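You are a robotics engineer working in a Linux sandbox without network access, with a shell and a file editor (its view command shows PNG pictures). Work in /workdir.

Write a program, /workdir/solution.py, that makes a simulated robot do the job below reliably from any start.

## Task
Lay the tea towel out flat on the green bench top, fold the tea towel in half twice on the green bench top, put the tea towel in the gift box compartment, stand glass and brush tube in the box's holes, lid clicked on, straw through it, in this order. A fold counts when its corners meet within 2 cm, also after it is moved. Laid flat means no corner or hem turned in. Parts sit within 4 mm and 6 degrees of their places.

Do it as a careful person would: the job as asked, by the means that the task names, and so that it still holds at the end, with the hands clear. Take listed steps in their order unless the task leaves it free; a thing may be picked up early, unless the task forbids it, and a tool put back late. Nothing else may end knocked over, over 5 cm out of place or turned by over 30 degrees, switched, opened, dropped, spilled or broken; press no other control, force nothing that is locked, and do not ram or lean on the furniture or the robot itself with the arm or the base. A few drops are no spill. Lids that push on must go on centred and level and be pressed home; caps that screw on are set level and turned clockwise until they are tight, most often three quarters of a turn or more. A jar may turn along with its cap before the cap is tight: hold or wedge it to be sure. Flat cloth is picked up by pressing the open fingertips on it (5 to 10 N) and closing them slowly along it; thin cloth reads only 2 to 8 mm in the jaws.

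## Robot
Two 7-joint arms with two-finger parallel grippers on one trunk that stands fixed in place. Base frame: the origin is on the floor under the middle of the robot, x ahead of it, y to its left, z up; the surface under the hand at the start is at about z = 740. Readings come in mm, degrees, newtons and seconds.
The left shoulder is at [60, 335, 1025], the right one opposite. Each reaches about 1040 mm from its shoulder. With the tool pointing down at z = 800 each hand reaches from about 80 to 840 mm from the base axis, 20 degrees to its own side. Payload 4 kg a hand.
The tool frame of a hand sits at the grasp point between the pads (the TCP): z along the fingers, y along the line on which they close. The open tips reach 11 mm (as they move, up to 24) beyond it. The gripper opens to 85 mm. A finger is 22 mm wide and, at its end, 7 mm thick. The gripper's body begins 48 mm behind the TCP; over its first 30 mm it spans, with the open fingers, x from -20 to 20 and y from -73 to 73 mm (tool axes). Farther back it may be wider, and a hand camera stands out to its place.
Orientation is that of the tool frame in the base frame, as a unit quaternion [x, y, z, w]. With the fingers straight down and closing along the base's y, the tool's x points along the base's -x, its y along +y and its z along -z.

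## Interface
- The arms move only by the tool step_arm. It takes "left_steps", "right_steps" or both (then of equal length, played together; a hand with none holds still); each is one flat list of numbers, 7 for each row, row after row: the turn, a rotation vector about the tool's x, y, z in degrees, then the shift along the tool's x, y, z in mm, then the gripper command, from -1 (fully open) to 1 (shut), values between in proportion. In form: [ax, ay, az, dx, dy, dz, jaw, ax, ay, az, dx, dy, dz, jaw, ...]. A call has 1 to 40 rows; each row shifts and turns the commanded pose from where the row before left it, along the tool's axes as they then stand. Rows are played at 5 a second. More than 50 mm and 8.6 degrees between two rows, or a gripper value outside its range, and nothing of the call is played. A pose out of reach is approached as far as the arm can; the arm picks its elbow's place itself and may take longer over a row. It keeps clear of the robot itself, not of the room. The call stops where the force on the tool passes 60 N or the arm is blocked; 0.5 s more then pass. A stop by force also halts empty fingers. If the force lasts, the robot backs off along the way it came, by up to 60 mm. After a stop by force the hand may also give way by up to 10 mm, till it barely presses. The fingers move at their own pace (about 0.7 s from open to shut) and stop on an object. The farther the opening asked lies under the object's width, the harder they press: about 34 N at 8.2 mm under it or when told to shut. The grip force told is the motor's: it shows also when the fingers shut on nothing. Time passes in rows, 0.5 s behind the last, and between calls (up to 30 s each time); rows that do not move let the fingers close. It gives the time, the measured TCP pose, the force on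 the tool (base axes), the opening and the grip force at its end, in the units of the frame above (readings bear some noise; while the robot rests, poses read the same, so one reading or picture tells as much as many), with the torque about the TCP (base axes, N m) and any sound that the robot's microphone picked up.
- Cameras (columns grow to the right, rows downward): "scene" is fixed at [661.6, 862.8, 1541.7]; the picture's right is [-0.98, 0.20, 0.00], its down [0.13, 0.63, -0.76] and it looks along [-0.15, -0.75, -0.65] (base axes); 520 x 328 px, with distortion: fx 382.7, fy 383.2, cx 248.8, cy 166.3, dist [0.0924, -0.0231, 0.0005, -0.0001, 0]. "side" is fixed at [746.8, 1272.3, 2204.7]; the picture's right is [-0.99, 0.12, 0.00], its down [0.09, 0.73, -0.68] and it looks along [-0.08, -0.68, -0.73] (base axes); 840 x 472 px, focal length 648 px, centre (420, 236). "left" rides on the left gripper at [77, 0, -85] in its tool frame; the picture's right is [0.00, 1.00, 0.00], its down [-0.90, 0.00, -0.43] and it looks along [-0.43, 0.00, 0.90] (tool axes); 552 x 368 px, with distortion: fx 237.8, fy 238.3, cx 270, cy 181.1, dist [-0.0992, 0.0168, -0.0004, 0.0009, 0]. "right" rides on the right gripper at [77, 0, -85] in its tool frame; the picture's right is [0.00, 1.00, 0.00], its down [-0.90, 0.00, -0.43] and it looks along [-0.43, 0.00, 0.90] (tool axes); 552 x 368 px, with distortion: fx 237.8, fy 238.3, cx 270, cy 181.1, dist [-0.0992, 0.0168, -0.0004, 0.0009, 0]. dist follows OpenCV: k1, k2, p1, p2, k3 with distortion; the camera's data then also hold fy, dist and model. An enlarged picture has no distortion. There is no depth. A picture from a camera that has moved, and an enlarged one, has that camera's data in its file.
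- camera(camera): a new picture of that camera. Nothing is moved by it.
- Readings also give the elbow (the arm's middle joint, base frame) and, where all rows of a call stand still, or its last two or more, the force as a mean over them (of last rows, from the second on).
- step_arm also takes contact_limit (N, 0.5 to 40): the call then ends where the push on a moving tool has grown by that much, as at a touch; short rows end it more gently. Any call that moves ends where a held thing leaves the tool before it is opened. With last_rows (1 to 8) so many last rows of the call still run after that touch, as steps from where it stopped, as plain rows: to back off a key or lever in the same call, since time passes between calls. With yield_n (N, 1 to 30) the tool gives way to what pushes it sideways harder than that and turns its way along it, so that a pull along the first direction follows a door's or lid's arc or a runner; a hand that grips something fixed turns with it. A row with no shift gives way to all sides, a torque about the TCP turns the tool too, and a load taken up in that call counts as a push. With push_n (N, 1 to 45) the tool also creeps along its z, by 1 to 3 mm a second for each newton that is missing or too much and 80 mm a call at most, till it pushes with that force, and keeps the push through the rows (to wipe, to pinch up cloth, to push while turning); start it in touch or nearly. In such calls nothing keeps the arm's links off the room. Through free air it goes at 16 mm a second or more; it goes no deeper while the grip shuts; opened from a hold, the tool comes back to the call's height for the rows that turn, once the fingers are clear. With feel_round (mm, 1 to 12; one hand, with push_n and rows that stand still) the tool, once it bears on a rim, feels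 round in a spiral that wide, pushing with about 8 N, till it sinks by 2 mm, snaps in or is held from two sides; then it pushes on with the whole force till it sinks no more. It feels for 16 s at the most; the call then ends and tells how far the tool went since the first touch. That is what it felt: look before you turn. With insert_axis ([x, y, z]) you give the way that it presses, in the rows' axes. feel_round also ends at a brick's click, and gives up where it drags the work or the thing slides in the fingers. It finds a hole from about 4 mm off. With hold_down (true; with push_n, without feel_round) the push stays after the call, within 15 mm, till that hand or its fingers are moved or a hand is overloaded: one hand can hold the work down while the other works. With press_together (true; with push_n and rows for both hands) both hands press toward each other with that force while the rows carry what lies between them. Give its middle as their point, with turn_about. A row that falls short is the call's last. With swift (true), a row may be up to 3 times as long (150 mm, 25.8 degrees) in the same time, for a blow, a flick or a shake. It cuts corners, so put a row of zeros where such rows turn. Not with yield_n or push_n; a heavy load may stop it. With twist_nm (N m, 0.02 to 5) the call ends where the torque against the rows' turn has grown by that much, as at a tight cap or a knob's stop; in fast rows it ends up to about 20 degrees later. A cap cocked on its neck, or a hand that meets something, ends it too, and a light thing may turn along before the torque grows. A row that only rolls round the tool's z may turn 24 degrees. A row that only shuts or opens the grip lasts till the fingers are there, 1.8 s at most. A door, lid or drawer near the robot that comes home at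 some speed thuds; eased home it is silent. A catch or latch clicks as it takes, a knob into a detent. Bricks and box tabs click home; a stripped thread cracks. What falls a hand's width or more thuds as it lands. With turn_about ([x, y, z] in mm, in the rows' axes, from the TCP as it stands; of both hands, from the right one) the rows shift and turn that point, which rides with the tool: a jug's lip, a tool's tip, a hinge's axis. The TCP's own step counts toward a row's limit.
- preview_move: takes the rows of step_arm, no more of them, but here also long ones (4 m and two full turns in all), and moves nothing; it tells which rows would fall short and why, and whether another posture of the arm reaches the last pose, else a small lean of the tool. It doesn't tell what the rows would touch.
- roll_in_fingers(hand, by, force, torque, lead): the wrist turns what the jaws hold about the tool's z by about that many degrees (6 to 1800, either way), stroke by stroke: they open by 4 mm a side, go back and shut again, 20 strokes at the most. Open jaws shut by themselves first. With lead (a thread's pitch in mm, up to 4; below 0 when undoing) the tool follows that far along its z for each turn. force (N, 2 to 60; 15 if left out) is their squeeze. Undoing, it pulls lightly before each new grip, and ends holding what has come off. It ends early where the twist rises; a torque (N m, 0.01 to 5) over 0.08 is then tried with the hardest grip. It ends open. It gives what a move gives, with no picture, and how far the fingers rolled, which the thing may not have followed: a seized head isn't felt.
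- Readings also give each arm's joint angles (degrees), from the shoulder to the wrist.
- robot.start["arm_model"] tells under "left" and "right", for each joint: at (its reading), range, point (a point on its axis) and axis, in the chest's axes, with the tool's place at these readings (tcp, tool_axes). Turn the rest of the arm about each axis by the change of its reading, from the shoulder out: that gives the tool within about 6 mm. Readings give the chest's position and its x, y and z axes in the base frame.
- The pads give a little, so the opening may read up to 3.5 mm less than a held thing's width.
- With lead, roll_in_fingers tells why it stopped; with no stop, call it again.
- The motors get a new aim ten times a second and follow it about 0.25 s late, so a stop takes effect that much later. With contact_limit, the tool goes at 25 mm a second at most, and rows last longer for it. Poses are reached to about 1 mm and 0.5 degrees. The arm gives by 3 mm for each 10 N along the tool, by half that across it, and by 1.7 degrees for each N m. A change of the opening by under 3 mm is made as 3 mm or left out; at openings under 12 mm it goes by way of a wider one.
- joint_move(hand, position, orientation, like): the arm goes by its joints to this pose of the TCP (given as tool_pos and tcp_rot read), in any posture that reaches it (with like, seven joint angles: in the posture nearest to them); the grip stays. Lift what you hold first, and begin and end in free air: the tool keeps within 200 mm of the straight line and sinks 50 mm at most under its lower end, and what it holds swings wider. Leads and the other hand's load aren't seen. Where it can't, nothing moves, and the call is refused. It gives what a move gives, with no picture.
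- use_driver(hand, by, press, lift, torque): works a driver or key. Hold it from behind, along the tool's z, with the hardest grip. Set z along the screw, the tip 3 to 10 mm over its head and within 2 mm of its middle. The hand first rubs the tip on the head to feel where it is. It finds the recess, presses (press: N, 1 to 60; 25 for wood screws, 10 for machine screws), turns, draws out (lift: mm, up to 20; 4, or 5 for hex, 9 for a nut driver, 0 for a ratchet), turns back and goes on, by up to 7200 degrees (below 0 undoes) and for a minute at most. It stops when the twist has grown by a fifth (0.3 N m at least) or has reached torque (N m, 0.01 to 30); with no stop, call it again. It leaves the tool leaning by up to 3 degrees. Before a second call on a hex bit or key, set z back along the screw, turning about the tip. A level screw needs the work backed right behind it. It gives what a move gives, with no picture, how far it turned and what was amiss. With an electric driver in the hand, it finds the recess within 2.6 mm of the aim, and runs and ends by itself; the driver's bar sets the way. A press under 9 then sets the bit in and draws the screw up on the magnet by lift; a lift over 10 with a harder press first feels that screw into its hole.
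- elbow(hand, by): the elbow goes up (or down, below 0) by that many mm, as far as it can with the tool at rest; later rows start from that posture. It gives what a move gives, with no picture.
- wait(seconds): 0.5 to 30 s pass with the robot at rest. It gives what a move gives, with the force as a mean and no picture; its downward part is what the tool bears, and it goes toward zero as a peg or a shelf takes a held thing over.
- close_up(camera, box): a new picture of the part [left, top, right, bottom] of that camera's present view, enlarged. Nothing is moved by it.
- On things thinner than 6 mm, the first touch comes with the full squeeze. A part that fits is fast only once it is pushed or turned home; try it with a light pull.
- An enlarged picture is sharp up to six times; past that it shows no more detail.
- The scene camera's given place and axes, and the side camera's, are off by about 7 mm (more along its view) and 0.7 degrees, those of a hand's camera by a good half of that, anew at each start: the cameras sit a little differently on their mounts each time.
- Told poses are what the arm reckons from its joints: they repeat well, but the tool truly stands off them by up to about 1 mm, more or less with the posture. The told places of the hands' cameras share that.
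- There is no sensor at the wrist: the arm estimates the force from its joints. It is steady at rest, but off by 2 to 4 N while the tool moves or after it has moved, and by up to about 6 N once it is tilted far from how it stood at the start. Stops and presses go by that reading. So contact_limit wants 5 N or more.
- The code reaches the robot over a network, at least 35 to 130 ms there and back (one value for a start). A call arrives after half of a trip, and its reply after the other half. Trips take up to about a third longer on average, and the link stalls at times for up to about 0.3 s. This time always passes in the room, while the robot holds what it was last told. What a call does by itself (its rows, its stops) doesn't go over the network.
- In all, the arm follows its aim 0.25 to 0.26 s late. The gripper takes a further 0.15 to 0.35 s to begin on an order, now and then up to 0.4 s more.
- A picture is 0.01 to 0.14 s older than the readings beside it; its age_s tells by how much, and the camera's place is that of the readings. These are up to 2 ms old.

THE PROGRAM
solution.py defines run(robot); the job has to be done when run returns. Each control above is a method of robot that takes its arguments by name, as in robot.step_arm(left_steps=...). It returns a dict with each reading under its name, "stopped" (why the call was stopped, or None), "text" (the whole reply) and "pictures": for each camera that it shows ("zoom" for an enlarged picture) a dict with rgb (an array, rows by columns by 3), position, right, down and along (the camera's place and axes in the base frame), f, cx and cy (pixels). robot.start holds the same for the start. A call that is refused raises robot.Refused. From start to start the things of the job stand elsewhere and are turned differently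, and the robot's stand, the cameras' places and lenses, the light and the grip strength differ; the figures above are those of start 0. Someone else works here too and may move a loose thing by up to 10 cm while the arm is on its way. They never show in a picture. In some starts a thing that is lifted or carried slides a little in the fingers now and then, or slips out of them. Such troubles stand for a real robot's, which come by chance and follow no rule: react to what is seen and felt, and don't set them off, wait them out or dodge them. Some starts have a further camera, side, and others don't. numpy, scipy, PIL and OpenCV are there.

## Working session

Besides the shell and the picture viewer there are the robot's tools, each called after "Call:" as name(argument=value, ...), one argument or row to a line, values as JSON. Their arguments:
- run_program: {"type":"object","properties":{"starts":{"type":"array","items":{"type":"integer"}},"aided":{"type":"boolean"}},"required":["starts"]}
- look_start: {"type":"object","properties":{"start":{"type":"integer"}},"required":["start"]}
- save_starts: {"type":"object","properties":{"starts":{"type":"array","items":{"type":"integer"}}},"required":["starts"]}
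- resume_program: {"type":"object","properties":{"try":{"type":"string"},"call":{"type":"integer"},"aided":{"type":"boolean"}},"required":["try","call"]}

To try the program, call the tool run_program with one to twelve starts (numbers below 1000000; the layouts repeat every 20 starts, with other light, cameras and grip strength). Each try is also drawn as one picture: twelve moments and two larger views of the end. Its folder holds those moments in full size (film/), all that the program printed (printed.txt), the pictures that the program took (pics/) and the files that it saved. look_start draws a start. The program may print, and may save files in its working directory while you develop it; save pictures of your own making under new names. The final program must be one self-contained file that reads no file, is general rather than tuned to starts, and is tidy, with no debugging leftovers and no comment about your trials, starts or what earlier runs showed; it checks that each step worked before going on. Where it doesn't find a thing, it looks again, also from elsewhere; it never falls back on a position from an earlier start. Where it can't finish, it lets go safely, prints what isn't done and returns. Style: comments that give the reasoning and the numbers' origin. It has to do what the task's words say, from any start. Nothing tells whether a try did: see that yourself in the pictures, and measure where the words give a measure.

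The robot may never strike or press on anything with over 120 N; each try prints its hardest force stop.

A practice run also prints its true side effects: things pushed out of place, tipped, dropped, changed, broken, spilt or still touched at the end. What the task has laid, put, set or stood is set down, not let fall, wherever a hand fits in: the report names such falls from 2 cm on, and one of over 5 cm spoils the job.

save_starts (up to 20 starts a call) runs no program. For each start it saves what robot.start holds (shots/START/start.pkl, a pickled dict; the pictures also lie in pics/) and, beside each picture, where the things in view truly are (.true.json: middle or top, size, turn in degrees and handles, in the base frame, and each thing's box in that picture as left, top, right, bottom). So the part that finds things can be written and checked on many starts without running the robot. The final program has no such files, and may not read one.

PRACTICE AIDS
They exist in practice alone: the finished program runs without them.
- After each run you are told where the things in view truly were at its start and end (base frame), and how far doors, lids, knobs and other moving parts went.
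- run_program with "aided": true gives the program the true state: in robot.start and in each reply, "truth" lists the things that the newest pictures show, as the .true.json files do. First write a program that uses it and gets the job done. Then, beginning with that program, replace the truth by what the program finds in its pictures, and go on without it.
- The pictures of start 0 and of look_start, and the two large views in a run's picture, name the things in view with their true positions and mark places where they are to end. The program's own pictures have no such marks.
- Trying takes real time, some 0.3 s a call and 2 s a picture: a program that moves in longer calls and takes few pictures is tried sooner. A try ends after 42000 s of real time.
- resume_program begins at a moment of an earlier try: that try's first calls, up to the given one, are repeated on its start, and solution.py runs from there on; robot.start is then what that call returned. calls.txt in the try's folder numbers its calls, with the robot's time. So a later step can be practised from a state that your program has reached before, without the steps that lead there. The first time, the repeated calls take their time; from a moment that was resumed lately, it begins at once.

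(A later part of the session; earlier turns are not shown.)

Call:
run_program(
  starts=[202,204,208,210,215,206,201,200,209,214,217,219],
  aided=true,
)

```text
start 202: the program ran to its end; ended at 97 s after 46 calls; force stops 0; side effects: gift towel is still touched; picture: runs/022_start202/film.png
truly, at the start (base frame, mm): tea towel middle [440.0, 440.0, 765.0], its own corners [[537.0, 543.0, 748.0], [520.0, 448.0, 742.0], [348.0, 357.0, 741.0], [416.0, 488.0, 788.0]], 19% lying open; green bench top top [630.0, 280.0, 740.0], turned 90.0 degrees; gift box compartment top [649.0, 102.0, 744.0], turned 43.0 degrees; gift box middle [623.0, 77.0, 760.0], turned 43.0 degrees; gift glass middle [305.0, 35.0, 801.0], turned 87.0 degrees; short steel straw middle [301.0, -35.0, 822.0], turned 87.0 degrees; green brush tube middle [299.0, -91.0, 801.0], turned 87.0 degrees; dark gift lid middle [309.0, 117.0, 753.0], turned 87.0 degrees; narrow parts tray middle [304.0, 17.0, 754.0], turned -93.0 degrees
truly, at the end (base frame, mm): tea towel middle [628.0, 704.0, 747.0], its own corners [[441.0, 562.0, 741.0], [621.0, 541.0, 743.0], [735.0, 811.0, 744.0], [576.0, 765.0, 744.0]], 49% lying open; green bench top top [630.0, 280.0, 740.0], turned 90.0 degrees; gift box compartment top [649.0, 102.0, 744.0], turned 43.0 degrees; gift box middle [623.0, 77.0, 760.0], turned 43.0 degrees; gift glass middle [305.0, 35.0, 801.0], turned 87.0 degrees; short steel straw middle [301.0, -35.0, 822.0], turned 87.0 degrees; green brush tube middle [299.0, -91.0, 801.0], turned 87.0 degrees; dark gift lid middle [309.0, 117.0, 753.0], turned 87.0 degrees; narrow parts tray middle [304.0, 17.0, 754.0], turned -93.0 degrees

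start 204: the program ran to its end; ended at 71 s after 38 calls; force stops 0; side effects: gift towel is still touched; picture: runs/022_start204/film.png
truly, at the start (base frame, mm): tea towel middle [502.0, 482.0, 760.0], its own corners [[609.0, 583.0, 765.0], [577.0, 494.0, 743.0], [408.0, 396.0, 741.0], [581.0, 525.0, 775.0]], 22% lying open; green bench top top [680.0, 280.0, 740.0], turned 90.0 degrees; gift box compartment top [653.0, -5.0, 744.0], turned -71.0 degrees; gift box middle [641.0, 29.0, 760.0], turned -71.0 degrees; gift glass middle [366.0, -46.0, 801.0], turned 89.0 degrees; short steel straw middle [365.0, -117.0, 822.0], turned 89.0 degrees; green brush tube middle [364.0, -172.0, 801.0], turned 89.0 degrees; dark gift lid middle [368.0, 35.0, 753.0], turned 89.0 degrees; narrow parts tray middle [366.0, -64.0, 754.0], turned -91.0 degrees
truly, at the end (base frame, mm): tea towel middle [616.0, 586.0, 751.0], its own corners [[757.0, 798.0, 801.0], [650.0, 653.0, 741.0], [538.0, 349.0, 741.0], [593.0, 530.0, 741.0]], 43% lying open; green bench top top [680.0, 280.0, 740.0], turned 90.0 degrees; gift box compartment top [653.0, -5.0, 744.0], turned -71.0 degrees; gift box middle [641.0, 29.0, 760.0], turned -71.0 degrees; gift glass middle [366.0, -46.0, 801.0], turned 89.0 degrees; short steel straw middle [365.0, -117.0, 822.0], turned 89.0 degrees; green brush tube middle [364.0, -172.0, 801.0], turned 89.0 degrees; dark gift lid middle [368.0, 35.0, 753.0], turned 89.0 degrees

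start 208: the program ran to its end; ended at 309 s after 141 calls; force stops 0; side effects: gift towel is still touched; picture: runs/022_start208/film.png
truly, at the start (base frame, mm): tea towel middle [455.0, 444.0, 768.0], its own corners [[554.0, 548.0, 760.0], [541.0, 455.0, 747.0], [389.0, 351.0, 741.0], [433.0, 521.0, 775.0]], 18% lying open; green bench top top [630.0, 230.0, 740.0], turned 90.0 degrees; gift box compartment top [709.0, 21.0, 744.0], turned 11.0 degrees; gift box middle [674.0, 14.0, 760.0], turned 11.0 degrees; gift glass middle [317.0, -59.0, 801.0], turned 91.0 degrees; short steel straw middle [318.0, -129.0, 822.0], turned 91.0 degrees; green brush tube middle [319.0, -185.0, 801.0], turned 91.0 degrees; dark gift lid middle [315.0, 23.0, 753.0], turned 91.0 degrees; narrow parts tray middle [317.0, -77.0, 754.0], turned -89.0 degrees
truly, at the end (base frame, mm): tea towel middle [386.0, 644.0, 745.0], its own corners [[498.0, 705.0, 759.0], [500.0, 703.0, 758.0], [485.0, 709.0, 746.0], [482.0, 707.0, 741.0]], 26% lying open; green bench top top [630.0, 230.0, 740.0], turned 90.0 degrees; gift box compartment top [709.0, 21.0, 744.0], turned 11.0 degrees; gift box middle [674.0, 14.0, 760.0], turned 11.0 degrees; gift glass middle [317.0, -59.0, 801.0], turned 91.0 degrees; short steel straw middle [318.0, -129.0, 822.0], turned 91.0 degrees; green brush tube middle [319.0, -185.0, 801.0], turned 91.0 degrees; dark gift lid middle [315.0, 23.0, 753.0], turned 91.0 degrees; narrow parts tray middle [317.0, -77.0, 754.0], turned -89.0 degrees

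start 210: the program ran to its end; ended at 141 s after 67 calls; force stops 0; side effects: none; picture: runs/022_start210/film.png
truly, at the start (base frame, mm): tea towel middle [373.0, 376.0, 764.0], its own corners [[433.0, 502.0, 755.0], [477.0, 387.0, 741.0], [287.0, 290.0, 741.0], [412.0, 370.0, 763.0]], 21% lying open; green bench top top [630.0, 230.0, 740.0], turned 90.0 degrees; gift box compartment top [537.0, -181.0, 744.0], turned -94.0 degrees; gift box middle [539.0, -145.0, 760.0], turned -94.0 degrees; gift glass middle [303.0, -33.0, 801.0], turned 92.0 degrees; short steel straw middle [305.0, -103.0, 822.0], turned 92.0 degrees; green brush tube middle [307.0, -158.0, 801.0], turned 92.0 degrees; dark gift lid middle [300.0, 49.0, 753.0], turned 92.0 degrees; narrow parts tray middle [303.0, -51.0, 754.0], turned -88.0 degrees
truly, at the end (base frame, mm): tea towel middle [619.0, 607.0, 746.0], its own corners [[544.0, 438.0, 741.0], [435.0, 457.0, 744.0], [638.0, 604.0, 744.0], [678.0, 763.0, 741.0]], 55% lying open; green bench top top [630.0, 230.0, 740.0], turned 90.0 degrees; gift box compartment top [537.0, -181.0, 744.0], turned -94.0 degrees; gift box middle [539.0, -145.0, 760.0], turned -94.0 degrees; gift glass middle [303.0, -33.0, 801.0], turned 92.0 degrees; short steel straw middle [305.0, -103.0, 822.0], turned 92.0 degrees; green brush tube middle [307.0, -158.0, 801.0], turned 92.0 degrees; dark gift lid middle [300.0, 49.0, 753.0], turned 92.0 degrees; narrow parts tray middle [303.0, -51.0, 754.0], turned -88.0 degrees

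start 215: the program ran to its end; ended at 389 s after 172 calls; force stops 0; side effects: none; picture: runs/022_start215/film.png
truly, at the start (base frame, mm): tea towel middle [411.0, 395.0, 761.0], its own corners [[540.0, 489.0, 760.0], [531.0, 405.0, 741.0], [334.0, 366.0, 741.0], [347.0, 464.0, 744.0]], 24% lying open; green bench top top [630.0, 230.0, 740.0], turned 90.0 degrees; gift box compartment top [587.0, 130.0, 744.0], turned 92.0 degrees; gift box middle [588.0, 94.0, 760.0], turned 92.0 degrees; gift glass middle [339.0, -64.0, 801.0], turned 90.0 degrees; short steel straw middle [340.0, -134.0, 822.0], turned 90.0 degrees; green brush tube middle [340.0, -190.0, 801.0], turned 90.0 degrees; dark gift lid middle [339.0, 18.0, 753.0], turned 90.0 degrees; narrow parts tray middle [339.0, -82.0, 754.0], turned -90.0 degrees
truly, at the end (base frame, mm): tea towel middle [599.0, 148.0, 748.0], its own corners [[482.0, 220.0, 748.0], [483.0, 213.0, 748.0], [501.0, 207.0, 749.0], [506.0, 204.0, 751.0]], 27% lying open; green bench top top [630.0, 230.0, 740.0], turned 90.0 degrees; gift box compartment top [587.0, 130.0, 744.0], turned 92.0 degrees; gift box middle [588.0, 94.0, 760.0], turned 92.0 degrees; gift glass middle [339.0, -64.0, 801.0], turned 90.0 degrees; short steel straw middle [340.0, -134.0, 822.0], turned 90.0 degrees; green brush tube middle [340.0, -190.0, 801.0], turned 90.0 degrees; dark gift lid middle [339.0, 18.0, 753.0], turned 90.0 degrees; narrow parts tray middle [339.0, -82.0, 754.0], turned -90.0 degrees

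start 206: the program ran to its end; ended at 75 s after 36 calls; force stops 0; side effects: none; picture: runs/022_start206/film.png
truly, at the start (base frame, mm): tea towel middle [412.0, 457.0, 762.0], its own corners [[502.0, 554.0, 743.0], [498.0, 468.0, 741.0], [312.0, 367.0, 741.0], [459.0, 485.0, 771.0]], 22% lying open; green bench top top [630.0, 280.0, 740.0], turned 90.0 degrees; gift box compartment top [581.0, 8.0, 744.0], turned -64.0 degrees; gift box middle [565.0, 40.0, 760.0], turned -64.0 degrees; gift glass middle [302.0, -25.0, 801.0], turned 91.0 degrees; short steel straw middle [303.0, -95.0, 822.0], turned 91.0 degrees; green brush tube middle [303.0, -151.0, 801.0], turned 91.0 degrees; dark gift lid middle [301.0, 57.0, 753.0], turned 91.0 degrees; narrow parts tray middle [302.0, -43.0, 754.0], turned -89.0 degrees
truly, at the end (base frame, mm): tea towel middle [609.0, 708.0, 747.0], its own corners [[464.0, 545.0, 741.0], [531.0, 524.0, 755.0], [683.0, 800.0, 759.0], [724.0, 784.0, 741.0]], 43% lying open; green bench top top [630.0, 280.0, 740.0], turned 90.0 degrees; gift box compartment top [581.0, 8.0, 744.0], turned -64.0 degrees; gift box middle [565.0, 40.0, 760.0], turned -64.0 degrees; gift glass middle [302.0, -25.0, 801.0], turned 91.0 degrees; short steel straw middle [303.0, -95.0, 822.0], turned 91.0 degrees; green brush tube middle [303.0, -151.0, 801.0], turned 91.0 degrees; dark gift lid middle [301.0, 57.0, 753.0], turned 91.0 degrees; narrow parts tray middle [302.0, -43.0, 754.0], turned -89.0 degrees

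start 201: the program ran to its end; ended at 254 s after 117 calls; force stops 0; side effects: gift towel is still touched; picture: runs/022_start201/film.png
truly, at the start (base frame, mm): tea towel middle [424.0, 399.0, 760.0], its own corners [[540.0, 507.0, 751.0], [529.0, 403.0, 754.0], [305.0, 335.0, 741.0], [460.0, 445.0, 791.0]], 23% lying open; green bench top top [630.0, 230.0, 740.0], turned 90.0 degrees; gift box compartment top [624.0, -17.0, 744.0], turned 0.0 degrees; gift box middle [588.0, -17.0, 760.0], turned 0.0 degrees; gift glass middle [314.0, -31.0, 801.0], turned 89.0 degrees; short steel straw middle [313.0, -101.0, 822.0], turned 89.0 degrees; green brush tube middle [312.0, -157.0, 801.0], turned 89.0 degrees; dark gift lid middle [314.0, 51.0, 753.0], turned 89.0 degrees; narrow parts tray middle [313.0, -49.0, 754.0], turned -91.0 degrees
truly, at the end (base frame, mm): tea towel middle [378.0, 640.0, 745.0], its own corners [[489.0, 695.0, 762.0], [487.0, 691.0, 747.0], [480.0, 702.0, 750.0], [481.0, 703.0, 742.0]], 26% lying open; green bench top top [630.0, 230.0, 740.0], turned 90.0 degrees; gift box compartment top [624.0, -17.0, 744.0], turned 0.0 degrees; gift box middle [588.0, -17.0, 760.0], turned 0.0 degrees; gift glass middle [314.0, -31.0, 801.0], turned 89.0 degrees; short steel straw middle [313.0, -101.0, 822.0], turned 89.0 degrees; green brush tube middle [312.0, -157.0, 801.0], turned 89.0 degrees; dark gift lid middle [314.0, 51.0, 753.0], turned 89.0 degrees; narrow parts tray middle [313.0, -49.0, 754.0], turned -91.0 degrees

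start 200: the program ran to its end; ended at 91 s after 46 calls; force stops 0; side effects: gift towel is still touched; picture: runs/022_start200/film.png
truly, at the start (base frame, mm): tea towel middle [381.0, 438.0, 765.0], its own corners [[478.0, 547.0, 762.0], [465.0, 467.0, 747.0], [316.0, 411.0, 777.0], [357.0, 493.0, 779.0]], 17% lying open; green bench top top [630.0, 230.0, 740.0], turned 90.0 degrees; gift box compartment top [529.0, -76.0, 744.0], turned -94.0 degrees; gift box middle [531.0, -40.0, 760.0], turned -94.0 degrees; gift glass middle [297.0, -28.0, 801.0], turned 91.0 degrees; short steel straw middle [298.0, -98.0, 822.0], turned 91.0 degrees; green brush tube middle [299.0, -154.0, 801.0], turned 91.0 degrees; dark gift lid middle [295.0, 54.0, 753.0], turned 91.0 degrees; narrow parts tray middle [297.0, -46.0, 754.0], turned -89.0 degrees
truly, at the end (base frame, mm): tea towel middle [226.0, 537.0, 786.0], its own corners [[153.0, 619.0, 703.0], [192.0, 618.0, 961.0], [341.0, 478.0, 747.0], [410.0, 473.0, 741.0]], 35% lying open; green bench top top [630.0, 230.0, 740.0], turned 90.0 degrees; gift box compartment top [529.0, -76.0, 744.0], turned -94.0 degrees; gift box middle [531.0, -40.0, 760.0], turned -94.0 degrees; gift glass middle [297.0, -28.0, 801.0], turned 91.0 degrees; short steel straw middle [298.0, -98.0, 822.0], turned 91.0 degrees; green brush tube middle [299.0, -154.0, 801.0], turned 91.0 degrees; dark gift lid middle [295.0, 54.0, 753.0], turned 91.0 degrees; narrow parts tray middle [297.0, -46.0, 754.0], turned -89.0 degrees

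start 209: the program ran to its end; ended at 260 s after 117 calls; force stops 0; side effects: gift towel is still touched; picture: runs/022_start209/film.png
truly, at the start (base frame, mm): tea towel middle [489.0, 416.0, 761.0], its own corners [[629.0, 481.0, 751.0], [611.0, 406.0, 741.0], [372.0, 345.0, 741.0], [468.0, 497.0, 754.0]], 23% lying open; green bench top top [630.0, 230.0, 740.0], turned 90.0 degrees; gift box compartment top [547.0, 77.0, 744.0], turned 93.0 degrees; gift box middle [549.0, 41.0, 760.0], turned 93.0 degrees; gift glass middle [324.0, -96.0, 801.0], turned 90.0 degrees; short steel straw middle [325.0, -166.0, 822.0], turned 90.0 degrees; green brush tube middle [325.0, -222.0, 801.0], turned 90.0 degrees; dark gift lid middle [324.0, -14.0, 753.0], turned 90.0 degrees; narrow parts tray middle [324.0, -114.0, 754.0], turned -90.0 degrees
truly, at the end (base frame, mm): tea towel middle [385.0, 641.0, 745.0], its own corners [[495.0, 706.0, 756.0], [493.0, 707.0, 753.0], [487.0, 706.0, 743.0], [479.0, 704.0, 741.0]], 26% lying open; green bench top top [630.0, 230.0, 740.0], turned 90.0 degrees; gift box compartment top [547.0, 77.0, 744.0], turned 93.0 degrees; gift box middle [549.0, 41.0, 760.0], turned 93.0 degrees; gift glass middle [324.0, -96.0, 801.0], turned 90.0 degrees; short steel straw middle [325.0, -166.0, 822.0], turned 90.0 degrees; green brush tube middle [325.0, -222.0, 801.0], turned 90.0 degrees; dark gift lid middle [324.0, -14.0, 753.0], turned 90.0 degrees; narrow parts tray middle [324.0, -114.0, 754.0], turned -90.0 degrees

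start 214: the program ran to its end; ended at 273 s after 124 calls; force stops 0; side effects: gift towel is still touched; picture: runs/022_start214/film.png
truly, at the start (base frame, mm): tea towel middle [418.0, 414.0, 763.0], its own corners [[509.0, 533.0, 757.0], [511.0, 452.0, 741.0], [336.0, 317.0, 741.0], [471.0, 474.0, 782.0]], 22% lying open; green bench top top [630.0, 230.0, 740.0], turned 90.0 degrees; gift box compartment top [565.0, 40.0, 744.0], turned 114.0 degrees; gift box middle [580.0, 7.0, 760.0], turned 114.0 degrees; gift glass middle [306.0, -44.0, 801.0], turned 96.0 degrees; short steel straw middle [313.0, -114.0, 822.0], turned 96.0 degrees; green brush tube middle [319.0, -169.0, 801.0], turned 96.0 degrees; dark gift lid middle [297.0, 37.0, 753.0], turned 96.0 degrees; narrow parts tray middle [308.0, -62.0, 754.0], turned -84.0 degrees
truly, at the end (base frame, mm): tea towel middle [380.0, 640.0, 745.0], its own corners [[491.0, 700.0, 757.0], [489.0, 701.0, 754.0], [482.0, 706.0, 745.0], [476.0, 703.0, 742.0]], 26% lying open; green bench top top [630.0, 230.0, 740.0], turned 90.0 degrees; gift box compartment top [565.0, 40.0, 744.0], turned 114.0 degrees; gift box middle [580.0, 7.0, 760.0], turned 114.0 degrees; gift glass middle [306.0, -44.0, 801.0], turned 96.0 degrees; short steel straw middle [313.0, -114.0, 822.0], turned 96.0 degrees; green brush tube middle [319.0, -169.0, 801.0], turned 96.0 degrees; dark gift lid middle [297.0, 37.0, 753.0], turned 96.0 degrees; narrow parts tray middle [308.0, -62.0, 754.0], turned -84.0 degrees

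start 217: the program ran to its end; ended at 454 s after 198 calls; force stops 0; side effects: none; picture: runs/022_start217/film.png
truly, at the start (base frame, mm): tea towel middle [469.0, 459.0, 764.0], its own corners [[600.0, 538.0, 751.0], [566.0, 437.0, 741.0], [380.0, 459.0, 742.0], [510.0, 503.0, 779.0]], 21% lying open; green bench top top [630.0, 230.0, 740.0], turned 90.0 degrees; gift box compartment top [573.0, -38.0, 744.0], turned -80.0 degrees; gift box middle [567.0, -2.0, 760.0], turned -80.0 degrees; gift glass middle [304.0, -61.0, 801.0], turned 94.0 degrees; short steel straw middle [309.0, -131.0, 822.0], turned 94.0 degrees; green brush tube middle [313.0, -187.0, 801.0], turned 94.0 degrees; dark gift lid middle [298.0, 21.0, 753.0], turned 94.0 degrees; narrow parts tray middle [305.0, -79.0, 754.0], turned -86.0 degrees
truly, at the end (base frame, mm): tea towel middle [582.0, -27.0, 748.0], its own corners [[461.0, 32.0, 745.0], [454.0, 13.0, 745.0], [479.0, 16.0, 758.0], [487.0, 15.0, 757.0]], 27% lying open; green bench top top [630.0, 230.0, 740.0], turned 90.0 degrees; gift box compartment top [573.0, -38.0, 744.0], turned -80.0 degrees; gift box middle [567.0, -2.0, 760.0], turned -80.0 degrees; gift glass middle [304.0, -61.0, 801.0], turned 94.0 degrees; short steel straw middle [309.0, -131.0, 822.0], turned 94.0 degrees; green brush tube middle [313.0, -187.0, 801.0], turned 94.0 degrees; dark gift lid middle [298.0, 21.0, 753.0], turned 94.0 degrees; narrow parts tray middle [305.0, -79.0, 754.0], turned -86.0 degrees

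start 219: the program ran to its end; ended at 183 s after 78 calls; force stops 0; side effects: gift towel is still touched; picture: runs/022_start219/film.png
truly, at the start (base frame, mm): tea towel middle [481.0, 544.0, 763.0], its own corners [[607.0, 625.0, 750.0], [598.0, 544.0, 741.0], [358.0, 498.0, 741.0], [539.0, 574.0, 787.0]], 24% lying open; green bench top top [630.0, 330.0, 740.0], turned 90.0 degrees; gift box compartment top [578.0, 47.0, 744.0], turned -87.0 degrees; gift box middle [576.0, 83.0, 760.0], turned -87.0 degrees; gift glass middle [304.0, 44.0, 801.0], turned 87.0 degrees; short steel straw middle [301.0, -26.0, 822.0], turned 87.0 degrees; green brush tube middle [298.0, -82.0, 801.0], turned 87.0 degrees; dark gift lid middle [309.0, 126.0, 753.0], turned 87.0 degrees; narrow parts tray middle [304.0, 26.0, 754.0], turned -93.0 degrees
truly, at the end (base frame, mm): tea towel middle [447.0, 517.0, 741.0], its own corners [[307.0, 734.0, 741.0], [595.0, 731.0, 741.0], [591.0, 296.0, 743.0], [298.0, 304.0, 741.0]], 100% lying open; green bench top top [630.0, 330.0, 740.0], turned 90.0 degrees; gift box compartment top [578.0, 47.0, 744.0], turned -87.0 degrees; gift box middle [576.0, 83.0, 760.0], turned -87.0 degrees; gift glass middle [304.0, 44.0, 801.0], turned 87.0 degrees; short steel straw middle [301.0, -26.0, 822.0], turned 87.0 degrees; green brush tube middle [298.0, -82.0, 801.0], turned 87.0 degrees; dark gift lid middle [309.0, 126.0, 753.0], turned 87.0 degrees; narrow parts tray middle [304.0, 26.0, 754.0], turned -93.0 degrees
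```

```bash
cd /workdir; for s in 202 204 210 206 200 219 208 201 209 214; do echo "=== $s"; grep -v "^     true" runs/022_start$s/log.txt | tail -14 | grep -v "^  File\|^    " | cut -c1-330; done
```

```text
=== 202
<run_path>.Failed: the arm does not reach its aim

=== 204
LOST Traceback (most recent call last):
<run_path>.Failed: the towel could not be pinched

=== 210
LOOK 18 tail t 134.9 real 896 ['', 0.2, [552.0, 496.0], 161, 211, 154]
LONG 407 [434.1, 456.0]
LOOK 19 long t 141.2 real 932 ['whole', 0.58, [599.0, 614.0], 70, 409, 222]
LOST Traceback (most recent call last):
<run_path>.Failed: no two opposite corners were found

=== 206
<run_path>.Failed: the arm does not reach its aim

=== 200
<run_path>.Failed: the towel slipped out of the fingers

=== 219
<run_path>.Failed: the arm does not reach its aim

=== 208
LOST Traceback (most recent call last):
<run_path>.Failed: the arm does not reach its aim

=== 201
LOST Traceback (most recent call last):
<run_path>.Failed: the arm does not reach its aim

=== 209
LOST Traceback (most recent call last):
<run_path>.Failed: the arm does not reach its aim

=== 214
LOST Traceback (most recent call last):
<run_path>.Failed: the arm does not reach its aim
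```

```bash
cd /workdir; cat runs/022_start215/log.txt | cut -c1-240
```

```text
survey box [590.0, 128.7] 91.8 tray [342.0, -82.0] -90.0 true [[587.0, 130.0, 92.0], [339.0, -82.0, -90.0]]
{'styles': ['wide28', 'tilt', 'loose', 'high', 'press', 'wide14', 'wide28', 'tilt', 'loose'], 'spare': 5, 'shake': 1, 'off': 62}
calib left [0.01, 3.89, 5.22, -0.0, -0.12, -0.11] 9 rms 0.2 [[0.5, 0.1], [0.4, 0.4], [0.1, 0.5]]
calib right [-1.68, 0.2, -4.33, -0.02, -0.15, -0.34] 9 rms 0.2 [[1.3, -0.5], [-1.4, -0.8], [0.4, -0.2]]
edge 225.5 y0 302.1
LOOK 11 state t 37.6 real 112 ['whole', 0.25, [426.0, 387.0], 8, 266, 182]
     true [[540, 489, 760], [531, 405, 741], [334, 366, 741], [347, 464, 744]] open 0.24 top 812.0 sides [86, 200, 98, 195] diag 240 193
STATE 0.2 patches [0, 0, 337, 283] sides [168, 203, 86, 246] skew 109
  PINCH left OK [529.2, 477.1] yaw 215 W 58 lean [0.3, 0.2] F 3.7 w 1.5
LOOK 12 tail t 58.3 real 256 ['', 0.32, [493.0, 504.0], 51, 287, 190]
     true [[715, 804, 797], [545, 637, 753], [403, 393, 741], [545, 505, 741]] open 0.53 top 805.0 sides [242, 282, 180, 348] diag 519 132
LONG 514 [401.8, 392.9]
  PINCH right OK [414.6, 409.5] yaw -128 W 58 lean [12.4, 15.5] F 6.2 w 2.0
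LOOK 13 diag t 80.5 real 456 ['whole', 0.58, [428.0, 563.0], 93, 483, 256]
     true [[295, 798, 741], [551, 655, 741], [320, 302, 770], [539, 454, 744]] open 0.58 top 770.0 sides [293, 422, 267, 421] diag 497 201
THIRD [551.0, 656.0] 408 [0.0, -1.0]
  PINCH left OK [520.9, 647.5] yaw 236 W 52 lean [-1.8, 1.1] F 4.7 w 2.4
style wide28
LOOK 14 state t 102.6 real 684 ['whole', 0.99, [422.0, 532.0], 89, 449, 302]
     true [[285, 760, 741], [575, 732, 741], [561, 313, 761], [279, 325, 741]] open 0.96 top 763.0 sides [291, 419, 282, 435] diag 525 503
STATE 1.0 patches [123, 578, 573, 355] sides [288, 433, 290, 427] skew 33
  STOP stopped in row 10 (right hand): the held thing left the tool; the commanded pose is now the measured one
  PINCH right OK [298.9, 349.8] yaw -91 W 52 lean [2.4, 1.8] F 5.0 w 4.1
  PINCH left OK [305.6, 735.3] yaw 269 W 52 lean [2.1, -0.2] F 8.4 w 2.8
style tilt
LOOK 15 state t 125.9 real 893 ['whole', 0.99, [421.0, 513.0], 93, 440, 301]
     true [[262, 716, 742], [536, 714, 741], [573, 300, 743], [280, 308, 741]] open 0.97 top 761.0 sides [274, 415, 293, 408] diag 519 479
STATE 1.0 patches [454, 492, 285, 252] sides [294, 409, 269, 437] skew 24
  PINCH right OK [553.1, 322.4] yaw -84 W 52 lean [-4.5, 24.7] F 4.4 w 2.0
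  PINCH left OK [513.1, 709.7] yaw 276 W 52 lean [-2.2, -0.7] F 8.3 w 2.4
style loose
LOOK 16 state t 153.3 real 1088 ['whole', 1.0, [436.0, 530.0], 88, 441, 297]
     true [[304, 755, 741], [568, 714, 741], [569, 305, 746], [283, 319, 741]] open 0.97 top 755.0 sides [267, 409, 286, 436] diag 522 487
STATE 1.0 patches [222, 567, 526, 207] sides [288, 435, 266, 435] skew 17
  PINCH right OK [304.1, 343.1] yaw -93 W 52 lean [1.9, 1.0] F 2.5 w 2.4
  PINCH left OK [322.8, 730.2] yaw 267 W 52 lean [2.2, -0.5] F 4.4 w 2.4
style high
LOOK 17 state t 178.2 real 1269 ['whole', 0.99, [426.0, 521.0], 92, 443, 300]
     true [[268, 721, 743], [540, 724, 741], [576, 307, 744], [284, 313, 741]] open 0.96 top 762.0 sides [272, 418, 292, 408] diag 516 484
STATE 1.0 patches [443, 490, 87, 164] sides [294, 409, 289, 420] skew 20
  PINCH right OK [557.3, 329.6] yaw -87 W 52 lean [-3.2, 25.8] F 3.1 w 2.8
  PINCH left OK [538.7, 701.6] yaw 273 W 52 lean [-1.9, -0.2] F 5.0 w 6.4
style press
LOOK 18 state t 204.3 real 1435 ['whole', 1.02, [429.0, 529.0], 90, 443, 298]
     true [[286, 750, 741], [547, 730, 741], [570, 313, 752], [282, 314, 741]] open 0.98 top 757.0 sides [261, 417, 288, 436] diag 521 493
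STATE 1.0 patches [328, 558, 522, 267] sides [289, 436, 276, 436] skew 13
  STOP stopped in row 10 (left hand): the held thing left the tool; the commanded pose is now the measured one
  PINCH right OK [303.2, 337.9] yaw -91 W 52 lean [2.5, -0.1] F 4.8 w 2.8
  PINCH left OK [307.3, 726.4] yaw 269 W 52 lean [2.2, 0.1] F 8.7 w 2.4
style wide14
LOOK 19 state t 228.4 real 1584 ['whole', 1.03, [434.0, 514.0], 90, 444, 298]
     true [[288, 732, 741], [578, 730, 741], [576, 296, 749], [286, 303, 741]] open 1.0 top 750.0 sides [290, 434, 290, 429] diag 522 517
STATE 1.0 patches [488, 468, 492, 362] sides [291, 430, 288, 439] skew 8
  PINCH right OK [431.6, 318.9] yaw -91 W 46 lean [0.6, 6.7] F 2.2 w 2.4
  PINCH left MISS [432.9, 709.9] yaw 269 W 46 lean [0.2, -0.3] F 6.6 w 0.0
  PINCH left OK [432.9, 709.9] yaw 269 W 46 lean [0.0, 0.0] F 8.5 w 2.8
LOOK 20 fold1 t 254.3 real 1773 ['whole', 0.53, [484.0, 519.0], 90, 447, 157]
     true [[552, 741, 741], [546, 736, 743], [552, 301, 750], [553, 305, 742]] open 0.52 top 756.0 sides [8, 435, 9, 436] diag 440 431
FOLD1 [443, 147, 431, 147] [[-6.0, -5.0, 2.0], [1.0, 4.0, -8.0]]
  slide [[[484.0, 519.0, 180.0], [516.0, 620.0, 270.0]]] F [np.float64(6.2)] [[-1.6, -0.8, 5.8]]
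LOOK 21 strip t 266.3 real 1836 ['whole', 0.51, [515.0, 615.0], 169, 437, 169]
     true [[312, 717, 741], [316, 710, 743], [734, 636, 750], [732, 637, 742]] open 0.5 top 761.0 sides [8, 424, 8, 427] diag 429 422
  slide [[[357.0, 639.0, 174.0], [300.0, 640.0, 180.0]]] F [np.float64(7.2)] [[0.0, -0.1, 6.1]]
LOOK 22 strip t 277.8 real 1884 ['whole', 0.52, [464.0, 627.0], 175, 447, 158]
     true [[249, 714, 741], [253, 708, 743], [687, 677, 750], [684, 678, 742]] open 0.52 top 755.0 sides [7, 435, 8, 436] diag 439 432
  slide [[[301.0, 638.0, 177.0], [256.0, 640.0, 180.0]]] F [np.float64(6.1)] [[0.6, -0.7, 6.1]]
LOOK 23 strip t 289.4 real 1939 ['whole', 0.52, [422.0, 636.0], 178, 447, 157]
     true [[204, 713, 733], [209, 705, 737], [642, 698, 750], [639, 699, 742]] open 0.51 top 752.0 sides [10, 433, 8, 435] diag 438 430
  plan [[208.0, 571.0], [211.0, 712.0], [648.0, 698.0], [634.0, 552.0]] along 0.0 depth 8.5
  CLAMP 2.4 [-0.4, -0.1, -0.9] [-120, 60, -12, 124, -66, 44, 89]
  far [491.5, 707.0] -3.0 goal [479.8, 645.5] [[211, 711, 927], [210, 707, 918], [483, 706, 750], [480, 707, 742]]
     over [[499, 708, 770], [495, 704, 765], [483, 707, 749], [481, 707, 741]]
  TEXT left hand out of reach, approached as far as the arm can: row 7 (row 7: joint 6 at its end (1 is at the shoulder); short by 8.0 mm and 2.0 degrees)
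LOOK 26 fold2 t 315.8 real 2109 ['whole', 0.27, [391.0, 638.0], 179, 228, 156]
     true [[501, 710, 753], [500, 707, 751], [483, 707, 747], [480, 708, 741]] open 0.27 top 760.0 sides [3, 17, 6, 24] diag 19 22
FOLD2 [222, 155, 225, 147] ['max', 24, [[10, 2, 13], [9, -1, 11], [-8, -1, 7], [-11, 0, 1]]]
  slide [[[391.0, 638.0, 116.0], [390.0, 640.0, 264.0]]] F [np.float64(2.5)] [[0.0, -1.3, 0.8]]
LOOK 27 stack t 332.0 real 2217 ['whole', 0.27, [388.0, 631.0], 129, 229, 164]
     true [[265, 659, 752], [270, 677, 755], [277, 663, 746], [278, 662, 741]] open 0.27 top 763.0 sides [18, 18, 5, 17] diag 14 22
STACK [208, 152, 226, 152] ['max', 22, [[-8, -6, 12], [-2, 12, 15], [4, -2, 6], [6, -3, 1]]]
  slide [[[369.0, 637.0, 129.0], [301.0, 652.0, 147.0]]] F [np.float64(3.9)] [[0.8, -1.3, 3.1]]
LOOK 28 stack t 342.0 real 2278 ['whole', 0.27, [325.0, 652.0], 142, 226, 156]
     true [[193, 658, 748], [195, 663, 747], [208, 653, 744], [210, 651, 741]] open 0.27 top 759.0 sides [5, 16, 4, 19] diag 16 20
STACK [220, 148, 223, 151] ['max', 20, [[-8, 2, 8], [-6, 7, 7], [6, -3, 4], [8, -5, 1]]]
survey box [586.0, 129.7] 91.6 tray [339.0, -81.0] -90.0 true [[587.0, 130.0, 92.0], [339.0, -82.0, -90.0]]
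  carry grip [-85.9, -60.9] way -31.3 side -1 yaw 58.7 end [520.5, 188.8]
  CLAMP 4.1 [1.8, -1.0, 5.2] [24, -88, 117, 124, 41, 26, -12]
  laid [-21, 47, -41, 131, -32, -26, 153] [0.5, -0.6, 2.5]
LOOK 32 box t 389.0 real 2629 ['whole', 0.83, [588.0, 91.0], 92, 332, 320]
     true [[482, 220, 748], [483, 213, 748], [501, 207, 749], [506, 204, 751]] open 0.27 top 767.0 sides [7, 19, 6, 29] diag 23 24
BOX [327, 315, 329, 317] ['max', 29, [[-11, 9, 8], [-10, 2, 8], [8, -4, 9], [13, -7, 11]]]
DONE 389.0 real 2629
```

```bash
cd /workdir; ls f runs | head -100; wc -l f/*.py
```

```text
f:
a_head.py
b_picture.py
build.sh
c_arms.py
d_eyes.py
e_scene.py
f_towel.py
g_cloth.py
g_steps.py
h_rigid.py
t_cloth.py
t_rigid.py

runs:
002_start0
003_start1
003_start2
004_start0
004_start1
004_start10
004_start11
004_start2
004_start3
004_start4
004_start5
004_start6
004_start7
004_start8
004_start9
005_start8
006_start0
006_start1
006_start10
006_start11
006_start2
006_start3
006_start4
006_start5
006_start6
006_start7
006_start8
006_start9
007_start0
007_start1
007_start10
007_start11
007_start2
007_start3
007_start4
007_start5
007_start6
007_start7
007_start8
007_start9
008_start9
009_start10
009_start11
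009_start12
009_start13
009_start14
009_start15
009_start16
009_start17
009_start18
009_start19
009_start8
009_start9
010_start0
010_start1
010_start10
010_start11
010_start2
010_start3
010_start4
010_start5
010_start6
010_start7
010_start8
010_start9
011_start1
011_start10
011_start12
011_start13
011_start14
011_start2
011_start3
011_start5
011_start6
011_start7
011_start8
011_start9
012_start6
013_start6
014_start6
015_start6
016_start6
017_start6
018_start6
019_start1
   57 f/a_head.py
   85 f/b_picture.py
  140 f/c_arms.py
  172 f/d_eyes.py
   62 f/e_scene.py
   90 f/f_towel.py
  206 f/g_cloth.py
  289 f/g_steps.py
  203 f/h_rigid.py
   12 f/t_cloth.py
    8 f/t_rigid.py
 1324 total
```

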